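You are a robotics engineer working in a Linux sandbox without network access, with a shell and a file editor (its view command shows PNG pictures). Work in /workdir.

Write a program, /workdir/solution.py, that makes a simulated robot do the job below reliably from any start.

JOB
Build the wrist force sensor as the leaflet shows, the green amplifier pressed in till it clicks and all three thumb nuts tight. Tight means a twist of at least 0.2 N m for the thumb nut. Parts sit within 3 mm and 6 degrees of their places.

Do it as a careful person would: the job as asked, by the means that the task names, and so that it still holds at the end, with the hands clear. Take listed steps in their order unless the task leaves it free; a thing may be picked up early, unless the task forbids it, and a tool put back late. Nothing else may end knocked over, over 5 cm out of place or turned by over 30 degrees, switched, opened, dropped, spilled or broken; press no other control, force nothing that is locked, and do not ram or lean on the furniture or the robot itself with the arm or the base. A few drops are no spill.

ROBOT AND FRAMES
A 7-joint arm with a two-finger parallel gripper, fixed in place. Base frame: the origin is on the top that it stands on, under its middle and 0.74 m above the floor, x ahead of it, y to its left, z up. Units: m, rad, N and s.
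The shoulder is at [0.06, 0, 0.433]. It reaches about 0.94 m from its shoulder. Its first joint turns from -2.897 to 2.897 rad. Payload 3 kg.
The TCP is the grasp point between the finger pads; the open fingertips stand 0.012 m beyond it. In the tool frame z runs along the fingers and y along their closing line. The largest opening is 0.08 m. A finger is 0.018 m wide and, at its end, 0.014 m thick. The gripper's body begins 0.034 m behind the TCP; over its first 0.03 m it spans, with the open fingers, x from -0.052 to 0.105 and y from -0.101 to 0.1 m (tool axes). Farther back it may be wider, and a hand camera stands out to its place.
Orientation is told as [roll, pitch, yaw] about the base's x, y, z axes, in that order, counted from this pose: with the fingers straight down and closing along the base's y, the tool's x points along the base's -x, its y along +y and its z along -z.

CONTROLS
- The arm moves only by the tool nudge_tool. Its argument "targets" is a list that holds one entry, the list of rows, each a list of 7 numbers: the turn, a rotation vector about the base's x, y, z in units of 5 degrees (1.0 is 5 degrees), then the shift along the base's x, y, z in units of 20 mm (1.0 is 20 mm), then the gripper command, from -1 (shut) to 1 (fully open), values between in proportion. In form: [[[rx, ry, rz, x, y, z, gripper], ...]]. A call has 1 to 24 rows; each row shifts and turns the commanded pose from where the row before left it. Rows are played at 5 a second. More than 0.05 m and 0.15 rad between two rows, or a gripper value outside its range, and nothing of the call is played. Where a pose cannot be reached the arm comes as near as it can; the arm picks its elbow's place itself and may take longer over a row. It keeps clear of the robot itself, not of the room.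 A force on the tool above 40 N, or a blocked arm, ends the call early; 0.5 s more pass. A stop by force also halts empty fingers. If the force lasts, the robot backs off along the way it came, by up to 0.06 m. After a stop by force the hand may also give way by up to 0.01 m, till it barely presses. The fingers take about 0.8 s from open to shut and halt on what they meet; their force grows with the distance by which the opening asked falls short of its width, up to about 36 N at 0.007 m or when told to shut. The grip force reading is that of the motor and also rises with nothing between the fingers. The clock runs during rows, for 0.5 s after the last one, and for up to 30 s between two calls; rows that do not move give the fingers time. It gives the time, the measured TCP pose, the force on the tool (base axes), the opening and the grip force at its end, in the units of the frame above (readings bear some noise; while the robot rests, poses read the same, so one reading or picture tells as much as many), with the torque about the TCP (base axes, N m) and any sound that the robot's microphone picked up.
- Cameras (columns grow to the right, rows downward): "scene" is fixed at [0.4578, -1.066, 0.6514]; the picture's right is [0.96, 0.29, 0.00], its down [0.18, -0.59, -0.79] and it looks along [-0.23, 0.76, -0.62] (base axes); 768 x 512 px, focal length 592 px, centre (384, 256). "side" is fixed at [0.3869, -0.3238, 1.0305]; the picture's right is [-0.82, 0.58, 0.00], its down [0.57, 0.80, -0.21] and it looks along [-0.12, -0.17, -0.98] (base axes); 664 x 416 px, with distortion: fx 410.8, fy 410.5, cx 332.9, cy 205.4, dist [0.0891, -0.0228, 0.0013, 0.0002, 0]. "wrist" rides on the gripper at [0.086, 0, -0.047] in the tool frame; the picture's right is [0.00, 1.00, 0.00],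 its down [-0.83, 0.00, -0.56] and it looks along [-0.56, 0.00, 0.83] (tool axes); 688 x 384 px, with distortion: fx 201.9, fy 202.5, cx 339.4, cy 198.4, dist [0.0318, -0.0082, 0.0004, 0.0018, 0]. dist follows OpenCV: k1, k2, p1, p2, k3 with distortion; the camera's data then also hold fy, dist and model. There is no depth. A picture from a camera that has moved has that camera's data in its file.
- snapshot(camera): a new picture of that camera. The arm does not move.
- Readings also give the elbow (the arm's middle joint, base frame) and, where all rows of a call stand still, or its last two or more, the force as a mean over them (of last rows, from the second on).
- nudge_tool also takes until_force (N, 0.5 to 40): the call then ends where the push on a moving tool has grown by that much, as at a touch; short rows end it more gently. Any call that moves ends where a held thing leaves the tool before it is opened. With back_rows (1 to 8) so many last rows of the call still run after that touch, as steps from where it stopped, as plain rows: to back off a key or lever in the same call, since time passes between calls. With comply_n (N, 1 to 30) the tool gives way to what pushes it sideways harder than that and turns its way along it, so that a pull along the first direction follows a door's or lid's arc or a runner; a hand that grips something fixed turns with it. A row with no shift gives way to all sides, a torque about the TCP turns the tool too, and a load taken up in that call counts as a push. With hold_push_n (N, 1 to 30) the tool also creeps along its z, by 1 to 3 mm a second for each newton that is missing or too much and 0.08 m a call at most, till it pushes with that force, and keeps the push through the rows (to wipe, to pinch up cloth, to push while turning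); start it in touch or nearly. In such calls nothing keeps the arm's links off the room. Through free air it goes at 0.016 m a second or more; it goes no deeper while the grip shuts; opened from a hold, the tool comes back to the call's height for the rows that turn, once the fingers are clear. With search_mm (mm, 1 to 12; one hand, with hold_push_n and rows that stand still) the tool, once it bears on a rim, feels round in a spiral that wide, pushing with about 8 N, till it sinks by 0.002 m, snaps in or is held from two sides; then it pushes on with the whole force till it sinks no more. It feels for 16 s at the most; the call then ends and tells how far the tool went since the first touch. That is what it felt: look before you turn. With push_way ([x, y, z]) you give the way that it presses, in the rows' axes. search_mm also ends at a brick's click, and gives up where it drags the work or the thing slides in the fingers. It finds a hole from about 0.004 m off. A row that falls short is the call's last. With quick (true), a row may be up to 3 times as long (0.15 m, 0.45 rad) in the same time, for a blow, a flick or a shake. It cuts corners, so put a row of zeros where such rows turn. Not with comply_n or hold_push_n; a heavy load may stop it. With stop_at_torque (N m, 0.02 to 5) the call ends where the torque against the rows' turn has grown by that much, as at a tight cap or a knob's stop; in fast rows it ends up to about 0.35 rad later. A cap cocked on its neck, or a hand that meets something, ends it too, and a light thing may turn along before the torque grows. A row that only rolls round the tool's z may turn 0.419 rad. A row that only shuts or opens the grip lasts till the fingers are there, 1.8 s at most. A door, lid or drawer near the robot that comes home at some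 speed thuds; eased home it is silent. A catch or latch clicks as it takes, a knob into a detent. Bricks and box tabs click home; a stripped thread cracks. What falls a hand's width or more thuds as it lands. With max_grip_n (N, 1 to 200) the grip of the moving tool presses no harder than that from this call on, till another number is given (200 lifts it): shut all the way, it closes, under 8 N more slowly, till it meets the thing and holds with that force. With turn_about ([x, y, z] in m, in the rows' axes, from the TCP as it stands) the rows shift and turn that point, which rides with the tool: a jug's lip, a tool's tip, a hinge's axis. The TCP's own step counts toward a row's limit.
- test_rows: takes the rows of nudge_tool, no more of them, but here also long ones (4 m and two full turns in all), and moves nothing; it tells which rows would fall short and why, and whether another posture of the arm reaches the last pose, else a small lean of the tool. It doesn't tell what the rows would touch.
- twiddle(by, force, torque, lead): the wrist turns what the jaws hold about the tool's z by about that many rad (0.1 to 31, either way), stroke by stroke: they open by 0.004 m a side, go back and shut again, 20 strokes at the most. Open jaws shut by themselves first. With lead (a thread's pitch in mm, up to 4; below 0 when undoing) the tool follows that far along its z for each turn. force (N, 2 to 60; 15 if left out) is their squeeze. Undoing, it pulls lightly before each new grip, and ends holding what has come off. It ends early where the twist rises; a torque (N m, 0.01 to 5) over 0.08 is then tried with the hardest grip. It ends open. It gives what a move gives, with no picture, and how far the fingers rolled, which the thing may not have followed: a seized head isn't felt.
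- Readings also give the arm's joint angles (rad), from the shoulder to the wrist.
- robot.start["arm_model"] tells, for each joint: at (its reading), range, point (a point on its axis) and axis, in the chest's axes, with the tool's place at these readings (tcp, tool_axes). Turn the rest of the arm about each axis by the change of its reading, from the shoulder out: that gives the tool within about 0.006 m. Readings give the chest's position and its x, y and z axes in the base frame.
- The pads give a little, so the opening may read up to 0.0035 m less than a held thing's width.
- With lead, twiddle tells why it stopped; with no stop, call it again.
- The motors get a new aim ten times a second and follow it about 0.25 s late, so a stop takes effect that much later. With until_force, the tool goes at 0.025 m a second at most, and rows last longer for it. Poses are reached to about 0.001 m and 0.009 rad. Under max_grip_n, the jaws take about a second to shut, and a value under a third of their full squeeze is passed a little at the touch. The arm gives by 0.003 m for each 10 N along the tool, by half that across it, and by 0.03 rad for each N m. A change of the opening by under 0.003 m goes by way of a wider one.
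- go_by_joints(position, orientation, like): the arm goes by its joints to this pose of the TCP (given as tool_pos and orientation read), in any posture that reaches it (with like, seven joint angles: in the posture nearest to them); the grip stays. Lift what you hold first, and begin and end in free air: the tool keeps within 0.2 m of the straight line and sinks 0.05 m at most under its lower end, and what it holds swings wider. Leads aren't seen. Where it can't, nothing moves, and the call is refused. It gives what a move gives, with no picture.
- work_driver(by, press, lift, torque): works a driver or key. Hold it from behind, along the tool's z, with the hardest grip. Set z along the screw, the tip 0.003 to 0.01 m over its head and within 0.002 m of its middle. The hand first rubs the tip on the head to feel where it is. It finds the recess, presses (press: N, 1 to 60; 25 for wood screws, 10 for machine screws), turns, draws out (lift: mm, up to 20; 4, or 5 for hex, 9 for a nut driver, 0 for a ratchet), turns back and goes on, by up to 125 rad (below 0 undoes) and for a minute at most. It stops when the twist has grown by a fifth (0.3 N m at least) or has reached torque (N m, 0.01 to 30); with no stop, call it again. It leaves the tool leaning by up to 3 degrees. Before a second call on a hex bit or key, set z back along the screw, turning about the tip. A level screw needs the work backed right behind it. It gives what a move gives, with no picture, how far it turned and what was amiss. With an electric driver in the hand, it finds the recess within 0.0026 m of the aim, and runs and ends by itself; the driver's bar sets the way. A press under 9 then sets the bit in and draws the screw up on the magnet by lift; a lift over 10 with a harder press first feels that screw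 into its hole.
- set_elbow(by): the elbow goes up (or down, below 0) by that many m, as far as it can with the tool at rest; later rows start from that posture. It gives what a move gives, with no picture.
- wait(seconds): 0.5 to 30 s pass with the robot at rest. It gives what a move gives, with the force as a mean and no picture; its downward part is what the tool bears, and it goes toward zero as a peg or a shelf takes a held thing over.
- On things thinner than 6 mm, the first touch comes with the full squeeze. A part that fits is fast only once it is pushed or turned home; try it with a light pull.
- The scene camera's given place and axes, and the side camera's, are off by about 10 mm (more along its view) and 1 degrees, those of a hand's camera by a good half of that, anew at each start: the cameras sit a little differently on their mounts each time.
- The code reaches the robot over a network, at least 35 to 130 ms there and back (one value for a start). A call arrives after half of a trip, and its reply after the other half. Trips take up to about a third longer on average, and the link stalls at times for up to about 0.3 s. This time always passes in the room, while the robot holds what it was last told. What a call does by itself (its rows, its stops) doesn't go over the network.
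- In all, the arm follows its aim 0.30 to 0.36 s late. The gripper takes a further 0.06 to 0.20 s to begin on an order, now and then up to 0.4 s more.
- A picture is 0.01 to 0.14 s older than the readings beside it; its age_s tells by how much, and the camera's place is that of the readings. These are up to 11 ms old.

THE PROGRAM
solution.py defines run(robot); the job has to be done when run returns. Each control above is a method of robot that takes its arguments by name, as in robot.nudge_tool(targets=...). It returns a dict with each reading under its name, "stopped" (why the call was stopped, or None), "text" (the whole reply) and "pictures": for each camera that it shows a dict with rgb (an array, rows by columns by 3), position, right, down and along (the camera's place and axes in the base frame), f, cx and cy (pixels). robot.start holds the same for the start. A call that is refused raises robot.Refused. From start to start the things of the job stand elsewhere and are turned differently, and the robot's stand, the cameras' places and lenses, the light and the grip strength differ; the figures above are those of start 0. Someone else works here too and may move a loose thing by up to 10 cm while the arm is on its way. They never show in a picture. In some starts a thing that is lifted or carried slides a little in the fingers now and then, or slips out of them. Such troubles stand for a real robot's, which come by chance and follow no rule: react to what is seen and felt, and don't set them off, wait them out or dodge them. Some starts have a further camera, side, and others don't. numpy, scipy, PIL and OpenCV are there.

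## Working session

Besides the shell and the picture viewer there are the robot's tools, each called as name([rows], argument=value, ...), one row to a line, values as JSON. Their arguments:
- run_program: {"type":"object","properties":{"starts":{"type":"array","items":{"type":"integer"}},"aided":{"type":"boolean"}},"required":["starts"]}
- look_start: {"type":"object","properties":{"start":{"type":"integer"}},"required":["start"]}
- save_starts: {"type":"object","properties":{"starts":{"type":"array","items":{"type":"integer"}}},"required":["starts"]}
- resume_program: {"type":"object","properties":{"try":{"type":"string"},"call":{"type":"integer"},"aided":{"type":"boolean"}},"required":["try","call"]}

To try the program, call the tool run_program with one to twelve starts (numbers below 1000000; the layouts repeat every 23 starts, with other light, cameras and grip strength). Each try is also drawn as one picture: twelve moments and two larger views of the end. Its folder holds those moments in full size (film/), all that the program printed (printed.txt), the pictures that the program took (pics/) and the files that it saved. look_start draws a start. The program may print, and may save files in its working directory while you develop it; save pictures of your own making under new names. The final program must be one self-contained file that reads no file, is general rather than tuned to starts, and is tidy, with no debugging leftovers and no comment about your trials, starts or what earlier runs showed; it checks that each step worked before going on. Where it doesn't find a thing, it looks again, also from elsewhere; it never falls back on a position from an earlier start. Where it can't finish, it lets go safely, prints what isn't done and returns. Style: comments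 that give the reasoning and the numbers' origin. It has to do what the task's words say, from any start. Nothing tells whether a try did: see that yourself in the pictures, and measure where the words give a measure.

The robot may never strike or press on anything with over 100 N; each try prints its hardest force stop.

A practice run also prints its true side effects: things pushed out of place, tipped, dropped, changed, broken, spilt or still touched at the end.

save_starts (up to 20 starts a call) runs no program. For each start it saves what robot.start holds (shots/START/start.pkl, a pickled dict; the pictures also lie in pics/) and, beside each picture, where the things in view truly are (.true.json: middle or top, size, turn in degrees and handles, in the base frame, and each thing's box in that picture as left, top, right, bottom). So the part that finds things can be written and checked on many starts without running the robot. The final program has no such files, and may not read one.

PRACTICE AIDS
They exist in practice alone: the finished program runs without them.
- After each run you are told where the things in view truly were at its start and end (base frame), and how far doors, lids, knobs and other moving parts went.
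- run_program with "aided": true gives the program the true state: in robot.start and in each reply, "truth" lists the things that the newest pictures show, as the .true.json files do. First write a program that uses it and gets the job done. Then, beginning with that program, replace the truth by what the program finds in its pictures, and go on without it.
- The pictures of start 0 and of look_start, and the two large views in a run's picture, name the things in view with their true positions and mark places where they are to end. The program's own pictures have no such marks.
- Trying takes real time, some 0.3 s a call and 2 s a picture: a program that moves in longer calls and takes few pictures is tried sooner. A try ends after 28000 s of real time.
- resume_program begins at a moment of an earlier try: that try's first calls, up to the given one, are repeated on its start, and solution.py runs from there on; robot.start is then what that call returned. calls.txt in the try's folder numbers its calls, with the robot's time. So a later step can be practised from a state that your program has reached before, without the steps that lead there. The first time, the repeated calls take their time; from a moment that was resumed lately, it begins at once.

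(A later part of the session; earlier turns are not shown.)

```bash
cd /workdir; cat src/30_view.py src/35_fit.py src/40_find.py
```

```text
# ---------------------------------------------------------------- pictures

class View:
    """A picture and its camera. The mount is that camera's error: a shift and a rotation vector."""

    def __init__(self, picture, mount=(0.0,) * 6, fingertip=None):
        self.fingertip = fingertip
        self.rgb = np.asarray(picture["rgb"])[..., :3].astype(np.float32)
        self.given_place = np.array(picture["position"], float)
        axes = np.transpose([picture["right"], picture["down"], picture["along"]])
        self.given_axes = Rotation.from_matrix(axes).as_matrix()
        self.focal = np.array([picture["f"], picture.get("fy", picture["f"])])
        self.middle = np.array([picture["cx"], picture["cy"]])
        self.distortion = np.array(picture.get("dist", [0.0] * 5), float)
        self.set_mount(mount)
        # The root evens out the grain and the contrast of edges between dark and bright things.
        self.even = cv2.GaussianBlur(np.sqrt(self.rgb * 255), (0, 0), 0.6)
        red, green, blue = cv2.split(np.log(cv2.GaussianBlur(self.rgb, (0, 0), 0.9) + 4))
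        # Ratios of the channels do not change with light and shade. Counted from the bench's own
        # colour, the commonest mild green, they do not change with the camera's cast either.
        colour = np.dstack([green - (red + blue) / 2, red - blue, (red + green + blue) / 3])
        mild = colour[(abs(colour[..., 0] - 0.19) < 0.08) & (colour[..., 1] > -0.2)]
        colour -= np.median(mild, axis=0) if len(mild) > 100 else (0.17, 0.1, 4.5)
        self.green, self.warm, self.bright = cv2.split(colour)
        self.bench = (abs(self.green) < 0.075) & (self.warm > -0.14) & (self.warm < 0.2)

    @property
    def finger_row(self):
        """The hand's camera sees the hand itself from this row down."""
        return self.project(self.fingertip)[1]

    def set_mount(self, mount):
        self.place = self.given_place + self.given_axes @ mount[:3]
        self.axes = self.given_axes @ Rotation.from_rotvec(mount[3:]).as_matrix()

    def project(self, points):
        """Pixels of these points; those behind the camera or far to its side land off the picture."""
        local = (points - self.place) @ self.axes
        x, y = np.moveaxis(local[..., :2] / np.maximum(local[..., 2:], 1e-4), -1, 0).clip(-2.3, 2.3)
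        k1, k2, p1, p2, _ = self.distortion
        square = np.minimum(x * x + y * y, 5)
        gain = 1 + k1 * square + k2 * square ** 2
        return np.stack([x * gain + 2 * p1 * x * y + p2 * (square + 2 * x * x),
                         y * gain + 2 * p2 * x * y + p1 * (square + 2 * y * y)], -1) * self.focal + self.middle

    def ground(self, pixel, z):
        """Where the ray through a pixel meets the level z, or None."""
        plain = (np.array([[pixel]], float) - self.middle) / self.focal
        ray = self.axes @ np.r_[cv2.undistortPoints(plain, np.eye(3), self.distortion).ravel(), 1]
        return (self.place + ray * (z - self.place[2]) / ray[2])[:2] if ray[2] < -0.2 else None

    def inside(self, pixels):
        return np.all((pixels > 2) & (pixels < np.array(self.rgb.shape[1::-1]) - 3), axis=-1)

    def sample(self, layer, points):
        """A layer's values at these points, zero outside the picture."""
        return read_pixels(layer, self.project(points))


def read_pixels(layer, pixels):
    grid = pixels.reshape(-1, pixels.shape[-2], 2).astype(np.float32)
    values = cv2.remap(layer.astype(np.float32, copy=False), grid, None, cv2.INTER_LINEAR)
    return values.reshape(pixels.shape[:-1] + layer.shape[2:])


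def level_grid(centre, half, cell, z):
    steps = np.arange(-half, half + cell / 2, cell)
    x, y = np.meshgrid(steps + centre[0], steps + centre[1])
    return np.dstack([x, y, np.full_like(x, z)])


def flange_guesses(view, centre=SHOULDER, half=0.76):
    """The likeliest places of the flange: a dark, colourless disc with a pale middle on the bench."""
    cell = 4 * MM
    grid = level_grid(centre, half, cell, DISC_Z)

    def mean(layer, inner, outer):
        radius = np.linalg.norm(level_grid((0, 0), np.ceil(outer / cell) * cell, cell, 0), axis=2)
        kernel = (radius >= inner) & (radius <= outer)
        return cv2.filter2D(view.sample(layer, grid), -1, kernel / kernel.sum())

    grey = (view.green < -0.07) & (abs(view.warm) < 0.35)
    pale_middle = mean(view.bright, 0.009, 0.016) - mean(view.bright, 0.02, 0.028)
    dark = mean(view.bright, 0.078, 0.1) - mean(view.bright, 0.02, 0.05)
    score = (np.minimum(mean(grey, 0, 0.06), mean(view.bench, 0.078, 0.1))
             + 0.5 * pale_middle.clip(-0.5, 0.5) + 0.5 * dark.clip(-0.5, 0.3))
    guesses = []
    while len(guesses) < 3 and score.max() > 0.55:
        best = grid.reshape(-1, 3)[score.argmax()]
        guesses.append((float(score.max()), best[:2]))
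        score[np.linalg.norm(grid - best, axis=2) < 0.09] = 0
    return guesses


# An outline is a table of points on level edges: x, y, z, the outward direction, and the kind of edge.
ANY, BRIGHT_OUTSIDE, DARK_OUTSIDE, LINE = 0, 1, -1, 2


def circle(centre, radius, z, kind=ANY, angles=np.arange(0, 360, 10) * DEG):
    return np.column_stack(np.broadcast_arrays(centre[0] + radius * np.cos(angles),
                                               centre[1] + radius * np.sin(angles), z, angles, kind))


def far_arc(view, centre, radius, z, kind=ANY):
    """The side of a top edge that is seen against the background."""
    away = np.arctan2(centre[1] - view.given_place[1], centre[0] - view.given_place[0])
    return circle(centre, radius, z, kind, away + np.linspace(-100, 100, 26) * DEG)


def square(centre, half, z, yaw, kind=ANY):
    sides = np.repeat(yaw + np.arange(4) * 90 * DEG, 7)
    along = np.tile(np.linspace(-0.7, 0.7, 7), 4) * half
    outline = circle(centre, half, z, kind, sides)
    outline[:, :2] += (along * heading(sides + 90 * DEG)).T
    return outline


def find_edges(view, outline, reach):
    """Looks reach pixels to either side of each point. Gives the edge's pixels, normals, and which count."""
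    pixels = view.project(outline[:, :3])
    along = view.project(outline[:, :3] + np.c_[heading(outline[:, 3] + 90 * DEG).T, 0 * outline[:, 3]] * 1e-4)
    along = (along - pixels) / np.maximum(np.linalg.norm(along - pixels, axis=1), 1e-9)[:, None]
    normals = along[:, ::-1] * (-1, 1)
    steps = np.arange(-reach - 2, reach + 2.1, 0.5)
    lines = pixels[:, None] + steps[:, None] * normals[:, None]
    profile = np.mean([read_pixels(view.even, lines + k * along[:, None]) for k in (-1, 0, 1)], axis=0)
    rise = profile[:, 5:-1] - profile[:, 1:-5]
    ridge = (2 * profile[:, 3:-3] - profile[:, :-6] - profile[:, 6:]).mean(2)
    kind = outline[:, 4:]
    score = np.select([kind == ANY, kind == LINE], [np.sqrt((rise ** 2).mean(2)), ridge], kind * rise.mean(2))
    best = score.argmax(1).clip(1, score.shape[1] - 2)
    before, peak, after = (score[np.arange(len(best)), best + k] for k in (-1, 0, 1))
    offset = steps[3:-3][best] + 0.25 * (before - after) / np.minimum(before - 2 * peak + after, -1e-6)
    good = (peak > 5) & (peak >= np.maximum(before, after)) & view.inside(pixels)   # the grain is about 2
    return pixels + offset[:, None] * normals, normals, good


def fit(views, shape, guess, spread, reaches):
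    """Fits shape(values, view), an outline, to the edges in the views, searching ever more narrowly.

    spread is how far each value may be off its guess. Gives the values, and the share of the
    outline that lies on an edge.
    """
    values, spread = np.array(guess, float), np.array(spread, float)
    for reach in reaches:
        edges = [find_edges(view, shape(values, view), reach) for view in views]

        def misses(trial):
            outlines = (shape(trial, view)[:, :3] for view in views)
            return np.concatenate([((view.project(outline) - pixels) * normals).sum(1)[good]
                                   for view, outline, (pixels, normals, good) in zip(views, outlines, edges)]
                                  + [0.2 * (trial - guess) / spread])

        values = least_squares(misses, values, loss="cauchy", f_scale=reach / 6, x_scale=spread, max_nfev=10).x
    on_edge = (abs(misses(values)[:-len(values)]) < 0.8).sum()
    return values, on_edge / max(1, sum(view.inside(edge[0]).sum() for view, edge in zip(views, edges)))


def calibrate(views, guess):
    """Measures the flange and the error of the hand camera's mount together, from views all round.

    Gives the flange's centre, the direction of the stud that the socket faces, and the mount.
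    """
    spots = [flange_guesses(view, guess, 0.14) for view in views]
    sights = [(view, view.project(point(spot[0][1], DISC_Z))) for view, spot in zip(views, spots) if spot]
    if len(sights) < 3:
        raise Trouble("the flange is not to be seen")
    spread = np.r_[[6 * MM] * 3, [DEG] * 3, 0.1, 0.1]   # the mount's error as the robot's data give it

    def rough(values):
        for view in views:
            view.set_mount(values[:6])
        return np.concatenate([view.project(point(values[6:], DISC_Z)) - pixel for view, pixel in sights]
                              + [2 * values[:6] / spread[:6]])

    start = least_squares(rough, np.r_[np.zeros(6), guess], loss="cauchy", f_scale=3, x_scale=spread).x
    centre = start[6:]

    def paleness(yaw):
        """The socket's frame repeats every 90 degrees and the pockets every 120: one yaw suits both."""
        pockets = [circle(centre + POCKET_CIRCLE * heading(yaw + turn + 60 * DEG), 7 * MM, DISC_Z - 3 * MM)
                   for turn in THIRDS]
        return sum(view.sample(view.bright, outline[:, :3]).mean() for view in views
                   for outline in (square(centre, SOCKET_HALF, SOCKET_Z, yaw), np.concatenate(pockets)))

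    def shape(values, view):
        view.set_mount(values[:6])
        return np.concatenate([square(values[6:8], SOCKET_HALF, SOCKET_Z, values[8], LINE),
                               far_arc(view, values[6:8], DISC_R, DISC_Z, BRIGHT_OUTSIDE),
                               far_arc(view, values[6:8], RIM_R, RIM_Z)])

    yaw = max(np.arange(0, 360, 3) * DEG, key=paleness)
    values, share = fit(views, shape, np.r_[start, yaw], np.r_[spread, 1], (5, 3, 2, 2))
    if share < 0.5:
        raise Trouble("the flange is not to be seen")
    return values[6:8], values[8], values[:6]


# ---------------------------------------------------------------- finding the parts

def silhouette(view, xy, *rings):
    """The picture's outline of a round thing, given as (radius, z) rings."""
    edges = np.concatenate([circle(xy, *ring)[::2, :3] for ring in rings])
    return cv2.convexHull(view.project(edges).astype(np.float32))


def top_face(kind, xy):
    """Points on a part's top that show its colour."""
    return circle(xy, {RING: RING_WALL, PLATE: 28 * MM}.get(kind, 0.7 * kind.radius), kind.height)[:, :3]


def centroid(polygon):
    moments = cv2.moments(polygon)
    return np.array([moments["m10"], moments["m01"]]) / max(moments["m00"], 1e-9)


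def colour_masks(view):
    """The pixels of each colour of part. The limits lie midway between that colour and the bench's."""
    black = (view.bright < -1.0) & (view.green < 0.05) | (view.bright < -0.5) & (view.green < -0.06)
    return {"green": (view.green > 0.17) & (view.warm < 0.1),
            "metal": (view.green < -0.07) & ((view.bright > -0.5) | (view.warm > 0.3)),
            "yellow": (view.warm > 0.6) & (view.green > -0.15),
            "blue": view.warm < -0.5,
            "black": black & (abs(view.warm) < 0.25)}


def match_blob(view, mask, blob, kind):
    """The part of this kind whose silhouette the blob is, or None."""
    rings = [(kind.radius, 0), (kind.radius, kind.height)]
    if kind is CELL:   # its foot is lost in the shade, and its pin stands out
        rings = [(kind.radius, 7 * MM), rings[1], (2.5 * MM, PIN_Z)]
    pixel = centroid(blob)
    xy = seen = view.ground(pixel, kind.height / 2)
    for _ in range(2):   # perspective shifts a large silhouette's centroid off its middle
        if xy is None or polar(xy)[0] > 0.9:
            return None
        shape = silhouette(view, xy, *rings)
        back = view.ground(centroid(shape), kind.height / 2)
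        xy = None if back is None else xy + seen - back
    common = cv2.intersectConvexConvex(shape, blob)[0]
    if xy is None or common < 0.65 * (cv2.contourArea(shape) + cv2.contourArea(blob) - common):
        return None
    rim = shape[:, 0] - pixel
    size = np.linalg.norm(rim, axis=1, keepdims=True)
    top = top_face(kind, xy)
    # Pictures on the leaflet have the same colours, but no bench round them.
    if read_pixels(view.bench, pixel + rim * (1.2 + 3 / size)).mean() < 0.55 or view.sample(mask, top).mean() < 0.8:
        return None
    if kind in (CAP, BUSH):   # both are yellow, but only a bush has a dark hole on top
        hole = view.sample(view.bright, circle(xy, 2 * MM, kind.height)[:, :3]).min()
        if (hole < np.median(view.sample(view.bright, top)) - 0.45) != (kind is BUSH):
            return None
    return Part(kind, point(xy, kind.height / 2), np.eye(3), size.min() / kind.radius)


def find_parts(view, hidden):
    """The loose parts that stand wholly in view, outside the hidden pixels."""
    parts = []
    border = cv2.dilate(hidden.astype(np.uint8), np.ones((3, 3)))
    for colour, mask in colour_masks(view).items():
        kinds = [kind for kind in KINDS if kind.colour == colour]
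        mask = cv2.morphologyEx((mask & ~hidden).astype(np.uint8), cv2.MORPH_CLOSE, np.ones((3, 3)))
        for contour in cv2.findContours(mask, cv2.RETR_LIST, cv2.CHAIN_APPROX_NONE)[0]:
            whole = view.inside(contour[:, 0]).all() and not border[contour[:, 0, 1], contour[:, 0, 0]].any()
            if whole and cv2.contourArea(contour, oriented=True) < -8:
                corners = contour + np.array([[-0.4, 0], [0.4, 0], [0, -0.4], [0, 0.4]])   # pixels have a width
                blob = cv2.convexHull(corners.reshape(-1, 2).astype(np.float32))
                parts += filter(None, (match_blob(view, mask.astype(np.float32), blob, kind) for kind in kinds))
    return parts


def outline_of(kind, view, xy, yaw, swell, foot=0.0):
    """The edges that show well in any light. Blur makes a thing look larger or smaller by the swell."""
    top = foot + kind.height
    if kind is AMPLIFIER:   # its top, and the chip on it
        return np.concatenate([square(xy, 9.9 * MM + swell, top, yaw), square(xy, 4.6 * MM, top, yaw, BRIGHT_OUTSIDE)])
    if kind is CELL:
        return circle(xy, kind.radius + swell, top)
    outline = [far_arc(view, xy, kind.radius + swell, top)]
    if kind is BUSH:
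        outline.append(circle(xy, BORE_R, top, BRIGHT_OUTSIDE)[::2])
    if kind is RING:
        inner = far_arc(view, xy, 2 * RING_WALL - kind.radius - swell, top)
        outline.append(circle(xy, 2 * RING_WALL - kind.radius - swell, top, ANY, inner[:, 3] + np.pi))
    if kind is PLATE:
        outline += [circle(xy + STUD_CIRCLE * heading(yaw + turn), BORE_R, top, BRIGHT_OUTSIDE)[::3] for turn in THIRDS]
        outline.append(circle(xy, 3.7 * MM, foot + BOSS_Z, BRIGHT_OUTSIDE)[::3])
    return np.concatenate(outline)


def measure(view, part):
    """The standing part as its edges in a close view place it, or None if it is not there."""
    kind, xy = part.kind, part.xy

    def suits(yaw):
        if kind is AMPLIFIER:   # a square reaches farthest at its corners
            corners = circle(xy, 11.5 * MM, kind.height, ANY, yaw + np.arange(45, 360, 90) * DEG)
            return view.sample(view.green, corners[:, :3]).sum()
        holes = [circle(xy + STUD_CIRCLE * heading(yaw + turn), 3 * MM, kind.height) for turn in THIRDS]
        return -view.sample(view.bright, np.concatenate(holes)[:, :3]).sum()

    yaw = max(np.arange(0, 120, 2) * DEG, key=suits) if kind in (AMPLIFIER, PLATE) else 0.0
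    values, share = fit([view], lambda v, view: outline_of(kind, view, v[:2], v[2], v[3]),
                        [*xy, yaw, 0], [5 * MM, 5 * MM, 0.3, 0.3 * MM], (5, 3, 2))
    return standing(kind, values[:2], values[2]) if share > 0.55 else None


def plate_in_hand(view, held, tcp, axes):
    """The held plate, given in the tool's frame, with the turn about its own axis that this view shows."""
    def outline(values, view):
        turned = Part(PLATE, held.middle, held.axes @ spun(values[3]))
        plate = turned.moved(np.r_[values[0], 0, values[1]], Rotation.from_euler("y", values[2]).as_matrix())
        plate, top = plate.moved(tcp, axes), PLATE.height / 2
        front = bearing((0, 0), plate.axes.T @ (view.place - plate.middle))
        edges = [circle((0, 0), PLATE.radius, top, ANY, front + side * np.linspace(25, 100, 14) * DEG) for side in (1, -1)]
        edges += [circle(STUD_CIRCLE * heading(turn), BORE_R, top, BRIGHT_OUTSIDE)[::2] for turn in shown]
        edges = np.concatenate(edges + [circle((0, 0), 3.7 * MM, BOSS_Z - top, BRIGHT_OUTSIDE)[::3]])
        return np.c_[plate.middle + edges[:, :3] @ plate.axes.T, edges[:, 3] + plate.yaw, edges[:, 4]]

    shown = [turn for turn in THIRDS if held.axes[0, :2] @ heading(turn) > -0.2]   # the holes on the camera's side
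    values, share = fit([view], outline, np.zeros(4), [2 * MM, 2 * MM, 3 * DEG, 6 * DEG], (12, 6, 3, 2))
    P('RES in hand', np.round(values[:2] * 1000, 1), np.round(values[2:] / DEG, 1), round(share, 2))  #DEV
    return Part(PLATE, held.middle, held.axes @ spun(values[3])) if share > 0.5 else held
```

```bash
cd /workdir; cat src/45_stray.py dev.py inject.py lib.py mk.sh
```

```text
# ---------------------------------------------------------------- parts that lie anyhow

def outline_pixels(view, part):
    return cv2.convexHull(view.project(part.points).astype(np.float32))[:, 0]


class Evidence:
    """What some views say of a part of one colour that is none of the known ones.

    Each view has four layers. The first two are above zero where the picture suits the part's plain surface
    and its markings, the third is the strength of edges, and the last is one. All are zero where the hand or
    a known part of that colour shows.
    """

    def __init__(self, views, kind, known):
        self.views, self.layers = views, []
        for view in views:
            plain = colour_masks(view)[kind.colour]
            marked = (view.bright < -0.3) & ~plain
            if kind is CELL:   # much else is of metal, but nothing else is red, so the band counts double
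                marked = (view.warm > 0.3) & (view.green < -0.25)
                plain = plain & ~marked
            slope = np.sqrt(sum(cv2.Sobel(view.even, -1, *way) ** 2 for way in ((0, 1), (1, 0))).mean(2)) / 8
            layers = np.dstack([2.0 * plain + marked * (kind is CELL) - 1, (2.0 * marked - 1) * (1 + (kind is CELL)),
                                slope / (slope + 10), np.ones_like(slope)]).astype(np.float32)
            free = np.ones(plain.shape, np.uint8)
            free[int(view.finger_row):] = 0
            for part in known:
                if part.kind.colour == kind.colour:
                    cv2.fillConvexPoly(free, np.rint(outline_pixels(view, part)).astype(np.int32), 0)
            self.layers.append(layers * cv2.erode(free, np.ones((3, 3)))[..., None])

    def weigh(self, kind, middles, axes):
        """For each pose: the area that suits the part less that which does not, the area seen, and its edges' strength."""
        def turned(vectors):
            return vectors @ axes.transpose(0, 2, 1)

        (places, normals, marks), (edges, before, after) = skin(kind), rims(kind)
        places, edges = turned(places) + middles[:, None], turned(edges) + middles[:, None]
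        normals, before, after = turned(normals), turned(before), turned(after)
        suits = seen = strength = length = 1e-9
        for view, layers in zip(self.views, self.layers):
            rays, values = view.place - places, view.sample(layers, places)
            area = (normals * rays).sum(2).clip(0) / np.linalg.norm(rays, axis=2) ** 3
            suits += (area * np.where(marks, values[..., 1], values[..., 0])).sum(1)
            seen += (area * values[..., 3]).sum(1)
            rays, values = view.place - edges, view.sample(layers, edges)
            facing = ((before * rays).sum(2) > 0) | ((after * rays).sum(2) > 0)
            strength += (facing * values[..., 2]).sum(1)
            length += (facing * values[..., 3]).sum(1)
        return suits, seen, strength / length

    def likeness(self, part):
        """1 where the part shows just so; less where it does not, or where its colour goes on all round it."""
        suits, seen, _ = self.weigh(part.kind, part.middle[None], part.axes[None])
        return float(suits[0] / seen[0]) if seen[0] > 1e-3 else -1.0

    def halo(self, part):
        """How much of the part's colour lies round it as well, as round a patch of something larger."""
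        around = []
        for view, layers in zip(self.views, self.layers):
            rim = outline_pixels(view, part)
            outward = rim - rim.mean(0)
            size = np.linalg.norm(outward, axis=1, keepdims=True) + 1e-6
            around.append(read_pixels(layers, rim + outward * (0.2 + 3 / size)))
        around = np.concatenate(around)
        return around[:, 0].clip(0).sum() / max(1, around[:, 3].sum())

    def spots(self, kind, centre, sensor):
        """The likeliest middles round centre: where all views show the part's colour, on the bench or the sensor."""
        cell = (6 if kind in LARGE else 3) * MM
        radius = np.linalg.norm(level_grid((0, 0), 2 * np.ceil(kind.radius / cell) * cell, cell, 0), axis=2) / kind.radius
        body, around = (radius < 1) & (radius > 0.8 * (kind is RING)), (radius > 1.4) & (radius < 2)
        grids = np.array([level_grid(centre, 0.24, cell, z) for z in kind.height / 2 + np.arange(0, 90, 10) * MM])
        shown = sum(view.sample(layers[..., int(kind is CELL)].clip(0), grids)
                    for view, layers in zip(self.views, self.layers))
        score = np.array([cv2.filter2D(level, -1, body / body.sum() - around / around.sum()) for level in shown])
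        score[1:, np.linalg.norm(grids[0, ..., :2] - sensor, axis=2) > RIM_R] = 0
        spots = []
        while len(spots) < 4 and score.max() > 0.3:
            spots.append(grids.reshape(-1, 3)[score.argmax()])
            score[:, np.linalg.norm(grids[0, ..., :2] - spots[-1][:2], axis=2) < 2 * kind.radius] = 0
        return spots

    def best_pose(self, kind, spot, sensor):
        """Tries many poses round the spot, then ever closer ones round the better of them. Gives merit and part.

        Things come to rest low, so height counts against a pose. A part and the same part upside down look
        much alike, so poses are also tried turned over.
        """
        random = np.random.default_rng(0)
        axes = Rotation.random(1500, random_state=random)
        if kind in LARGE:   # they do not fall far enough to end on edge
            axes = Rotation.from_rotvec(random.normal(0, 0.15, (300, 3)))
        middles = spot + random.normal(0, 2 * MM, (len(axes), 3))
        usual = None
        for spread in np.geomspace(1, 0.06, 16):
            matrices = axes.as_matrix()
            depth = -(matrices[:, 2] @ rims(kind)[0].T).min(1)
            aloft = np.linalg.norm(middles[:, :2] - sensor, axis=1) < RIM_R + 0.7 * kind.radius
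            middles[:, 2] = np.where(aloft, np.maximum(middles[:, 2], depth), depth)   # else it rests on the bench
            suits, seen, edges = self.weigh(kind, middles, matrices)
            usual = usual or np.median(seen)
            merit = suits / usual + MU * edges - LAM * depth / kind.radius
            order = np.argsort(-merit)
            best = Part(kind, middles[order[0]], matrices[order[0]])
            parents = np.repeat(order[:max(4, int(50 * spread))], int(250 / max(4, 50 * spread)))
            change = random.normal(0, spread, (len(parents), 6)) * (np.arange(len(parents)) > 0)[:, None]
            over = (random.random(len(parents)) < 0.2) & change.any(1) & (kind not in LARGE)
            axes = (Rotation.from_rotvec(change[:, 3:] * 3 * MM / kind.radius) * axes[parents]
                    * Rotation.from_euler("x", over * np.pi))
            middles = middles[parents] + change[:, :3] * 2.5 * MM
        return suits[order[0]] * edges[order[0]], best
MU, LAM = 2.0, 0.5  #DEV


def locate(views, kind, centre, sensor, known):
    """A part of this kind that is none of the known ones, however it lies, or None."""
    evidence = Evidence(views, kind, known)
    rivals = (CAP, BUSH) if kind in (CAP, BUSH) else (kind,)
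    parts = [max((evidence.best_pose(rival, spot, sensor) for rival in rivals), key=lambda pose: pose[0])[1]
             for spot in evidence.spots(kind, centre, sensor)]
    scores = [(evidence.likeness(part) - evidence.halo(part)) * (part.kind is kind) for part in parts]
    P('RES locate', kind.name, [(p.kind.name[-4:], np.round(p.middle * 1000, 1).tolist(), round(p.tilt / DEG), round(float(s), 2)) for p, s in zip(parts, scores)])  #DEV
    if max(scores, default=0) < 0.4:
        return None
    part = parts[np.argmax(scores)]
    over = kind is BUSH and part.tilt > 90 * DEG   # a bush is the same either way up
    return Part(kind, part.middle, part.axes * (1, -1, -1) if over else part.axes, np.inf)


# ---- DEV
import pickle as _pk, time as _time
_T0 = _time.time()
_OUT = open('out.txt', 'w')
def P(*x): print(*x, file=_OUT, flush=True)
_STD = ('time','tool_pos','orientation','ft_force','torque','gripper_width','finger_force','joint angles','elbow','chest position','chest axes',"joints allow a turn about the tool's z of",'stops so far','mean force')
class _Rec:
    def __init__(s, robot): s._r = robot; s.start = robot.start; s.Refused = robot.Refused; s.log = []; s.f = open('calls.pkl', 'wb'); _pk.dump(robot.start, s.f); s.n = 0
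    def __getattr__(s, name):
        fn = getattr(s._r, name)
        def call(**kw):
            s.n += 1
            try: r = fn(**kw)
            except s.Refused as e:
                P(' #%d' % s.n, name, 'REFUSED', e); _pk.dump((name, kw, e.args), s.f); raise
            _pk.dump((name, kw, r), s.f); s.f.flush()
            if name == 'snapshot': s.last_snap = r
            if 'tool_pos' in r:
                ex = [l for l in r['text'].split('\n') if l.split(':')[0] not in _STD and 'changed by as much' not in l]
                P(' #%d' % s.n, name[:5], r['time'], '(%d)' % (_time.time() - _T0), np.round(np.array(r['tool_pos']) * 1000, 1).tolist(), np.round(np.degrees(r['orientation']), 1).tolist(), 'F', r.get('mean force', r['ft_force']), 'w', round(r['gripper_width'] * 1000, 1), 'q', np.round(r['joint angles'], 1).tolist(), 'STOP' if r['stopped'] else '', *ex)
            elif name != 'snapshot': P(' #%d' % s.n, name, r['text'])
            else: P(' #%d' % s.n, 'snap', kw['camera'])
            return r
        return call

NAMES={'amplifier module':AMPLIFIER,'load cell':CELL,'load cap':CAP,'housing ring':RING,'tool plate':PLATE,'preload bush':BUSH,'thumb nut':NUT}
def things(r):
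    T=r.get('truth') or []
    return T['things'] if isinstance(T,dict) else T
def truth_of(B, part):
    c=[t for t in things(B.robot.last_snap) if NAMES.get(t['name']) is part.kind]
    if c:
        t=min(c,key=lambda t:np.linalg.norm(np.array(t['centre'])-part.middle)); P('RES truth',t['centre'],'tilt',t['tilt'],'yaw',t['yaw'],'found',np.round(part.middle,4),round(part.tilt/DEG))
def truth_held(B, seat=None): pass

STARTS=__STARTS__
INJECT=__INJECT__
def start_no(robot):
    for i,p in STARTS.items():
        if np.abs(np.array(robot.start['tool_pos'])-p).max()<0.0006: return i
class DevBuilder(Builder):
    def setup(s, seed, styles):
        s.rng=np.random.default_rng(seed); s.styles=styles; s.todo=None
    def install(s, kind, number):
        s.todo=s.rng.choice(s.styles)
        if kind in LARGE and s.todo=='tumble': s.todo='low'
        P('RES ---- step',kind.name,number,s.todo)
        Builder.install(s,kind,number)
    def drop(s):
        a=s.arm; a.holding=None; a.jaw=float(np.clip((a.width+0.012)/0.04-1,-1,1)); a.pause(); a.jaw=-1.0; a.pause(); raise Dropped
    def insert(s, seat):
        a=s.arm; todo,s.todo=s.todo,None
        if todo=='offset':
            d=s.rng.uniform(1.5,3.2)*MM*np.r_[heading(s.rng.uniform(0,7)),0]; P('RES inject offset',d*1000); s.held=Part(s.held.kind,s.held.middle+d,s.held.axes)
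        if todo in ('low','sensor','tumble'):
            s.lift()
            for yaw in sorted(hand_yaws(seat, s.held), key=lambda yaw: abs(wrap(yaw - yaw_and_lean(a.aim_axes)[0]))):
                way=low_way(s.bench,a,s.held,seat.middle-attitude(yaw)@s.held.middle,attitude(yaw))
                if way: break
            if way:
                n=len(way)-int(s.rng.integers(0,4)) if todo=='sensor' else int(s.rng.integers(1,max(2,len(way)-5)))
                a.follow(way[:n],step=0.026)
                if todo=='tumble':
                    a.rise(0.1); a.move(a.aim,attitude(yaw_and_lean(a.aim_axes)[0],s.rng.choice([-50,50,60])*DEG))
                s.drop()
        return Builder.insert(s,seat)
def dev_builder(robot):
    i=start_no(robot); P('RES start',i)
    if i not in INJECT: return Builder(robot)
    b=DevBuilder(robot); b.setup(i+INJECT.get('seed',0),INJECT[i]); return b
import glob,pickle,json,time,sys
exec(''.join(open(f).read() for f in sorted(glob.glob('/workdir/src/*.py'))))
from mont import mont
P=print
def start(i): return pickle.load(open(f'/workdir/shots/{i}/start.pkl','rb'))
def calls(run):
    f=open(f'/workdir/runs/{run}/calls.pkl','rb'); out=[pickle.load(f)]
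    while True:
        try: out.append(pickle.load(f))
        except (EOFError,pickle.UnpicklingError): return out
def bgr(v): return np.ascontiguousarray(v.rgb[:,:,::-1]).astype(np.uint8)
FLT={i:(0.235,-0.395) for i in range(23)}; FLT.update({2:(.395,.235),19:(.395,.235),18:(.345,.285),6:(.395,.185),4:(.355,-.285),9:(.355,-.285),21:(.355,-.285)})
def snaps(run):
    out=[]; last=None
    for c in calls(run)[1:]:
        if c[0]=='snapshot': out.append((c[2]['pictures'][c[1]['camera']],last,c[2].get('truth')))
        elif isinstance(c[2],dict) and 'tool_pos' in c[2]: last=c[2]
    return out
cd /workdir; cat src/*.py dev.py > solution.py
python - "$1" <<'P'
import pickle,sys
S={i:pickle.load(open(f'/workdir/shots/{i}/start.pkl','rb'))['tool_pos'] for i in range(23)}
open('/workdir/solution.py','a').write(open('/workdir/inject.py').read().replace('__STARTS__',repr(S)).replace('__INJECT__',sys.argv[1] or '{}'))
P
python -m py_compile solution.py
```

```bash
cd /workdir; ls runs runs/017_start13; grep -n "RES" runs/017_start13/out.txt | tail -40 | cut -c1-220; cat runs/017_start13/printed.txt
```

```text
runs:
003_start1
004_start0
005_start0
006_start0
007_start0
008_start0
009_start19
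010_start19
011_start8
012_start1
012_start14
012_start19
012_start21
012_start4
012_start6
013_start8
014_start31
015_start0
015_start1
015_start10
015_start11
015_start12
015_start13
015_start3
015_start4
015_start5
015_start7
015_start8
015_start9
016_start1
016_start10
016_start12
016_start3
016_start4
016_start5
016_start8
016_start9
017_start0
017_start1
017_start13
017_start14
017_start19
017_start3
017_start4
017_start9

runs/017_start13:
calls.pkl
calls.txt
film
film.png
out.txt
pics
printed.txt
solution.py
757:RES grip thumb nut 24.8 25.1 13.7
759:RES way (3, [59, 59, 58])
761:RES put down [ 336. -519.   22.] [-129.   50.]
784:RES locate thumb nut [(' nut', [343.0, -511.9, 12.5], 89, 0.87), (' nut', [462.4, -588.4, 11.6], 33, 0.37), (' nut', [438.4, -363.7, 12.7], 88, -0.16), (' nut', [445.9, -491.6, 8.0], 0, -0.37)]
785:RES truth [0.343, -0.513, 0.013] tilt 90 yaw 140.0 found [ 0.343  -0.5119  0.0125] 89
786:RES plan thumb nut [ 343.  -511.9   12.5] 89 [229.  30.] 0.0349 15.2 [-1.6  0.8  0.4  1.8  0.2  0.9  0.9]
794:RES grip thumb nut 24.7 24.9 13.0
796:RES way (3, [59, 59, 58])
798:RES put down [ 335. -519.   22.] [-131.   50.]
821:RES locate thumb nut [(' nut', [341.9, -511.5, 12.6], 89, 0.85), (' nut', [461.1, -587.5, 11.6], 34, 0.38), (' nut', [430.9, -352.4, 14.2], 140, -0.11), (' nut', [554.8, -497.5, 11.8], 38, 0.39)]
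822:RES truth [0.341, -0.512, 0.013] tilt 90 yaw 139.0 found [ 0.3419 -0.5115  0.0126] 89
823:RES plan thumb nut [ 341.9 -511.5   12.6] 89 [229.  30.] 0.035 15.56 [-1.6  0.8  0.4  1.8  0.2  0.9  0.9]
831:RES grip thumb nut 24.9 25.0 12.9
833:RES way (3, [59, 59, 58])
835:RES put down [ 335. -519.   22.] [-131.   50.]
858:RES locate thumb nut [(' nut', [329.4, -525.3, 8.0], 0, 0.9), (' nut', [462.9, -586.8, 11.6], 33, 0.38), (' nut', [430.4, -355.2, 14.1], 141, -0.17), (' nut', [445.2, -492.8, 8.2], 1, -0.42)]
859:RES truth [0.329, -0.526, 0.008] tilt 0 yaw -177.0 found [ 0.3294 -0.5253  0.008 ] 0
860:RES plan thumb nut [ 329.4 -525.3    8. ] 0 [-3.  0.] 0.036 0.4 [-1.1  0.6  0.   2.   0.   0.5 -1.1]
871:RES grip thumb nut 25.8 26.0 15.3
873:RES way (13, [52, 52, 52, 52, 52, 52, 52, 52, 52, 68, 86, 100, 100])
881:RES down thumb nut [-0.47 -0.45  0.1 ] [ 0.   0.5 -0.9] True
948:RES twist 0.023 38.8 [-0.3 -0.2 -0.2]
959:RES twist 0.007 42.1 [-0.6  0.3 -0.1]
970:RES twist 0.0 45.6 [-1.  -0.9 -0.3]
981:RES twist -0.017 49.6 [-0.5 -1.1  0.7]
992:RES twist 0.057 53.6 [-0.6 -0.5  0.4]
1003:RES twist 0.037 57.6 [-0.2  0.1  0.5]
1014:RES twist 0.023 61.6 [-0.2  0.3  0.1]
1025:RES twist 0.043 65.6 [0.1 0.3 0. ]
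1036:RES twist 0.053 69.6 [ 0.   0.6 -0.1]
1047:RES twist 0.087 73.6 [ 0.1  0.6 -0.1]
1058:RES twist 0.017 77.6 [ 0.5 -0.4 -0.4]
1069:RES twist 0.0 81.6 [ 0.3 -0.6  0. ]
1075:RES way (12, [101, 100, 86, 71, 53, 52, 52, 52, 52, 52, 52, 52])
1077:RES high way
1080:RES put down [ 339. -514.   16.] [127.   0.]
1097:RES recentre [ 1.25  0.79 -0.12] 0.45
1118:RES locate thumb nut [(' nut', [277.8, -392.9, 76.0], 1, 0.93), (' nut', [222.5, -351.8, 43.0], 26, -0.44), (' nut', [283.1, -343.8, 48.9], 57, 0.83), (' nut', [240.9, -369.0, 52.2], 36, -0.42)]
1132:RES locate thumb nut [(' nut', [278.1, -393.7, 75.6], 1, 0.73), (' nut', [275.7, -402.2, 67.4], 69, 0.2), (' nut', [278.2, -385.5, 68.6], 89, 0.24), (' nut', [465.6, -258.3, 12.0], 46, 0.13)]
1133:RES truth [0.278, -0.394, 0.076] tilt 0 yaw 19.0 found [ 0.2781 -0.3937  0.0756] 1
Not done, as a thumb nut would not go in: thumb nut 1, thumb nut 2, thumb nut 3
```

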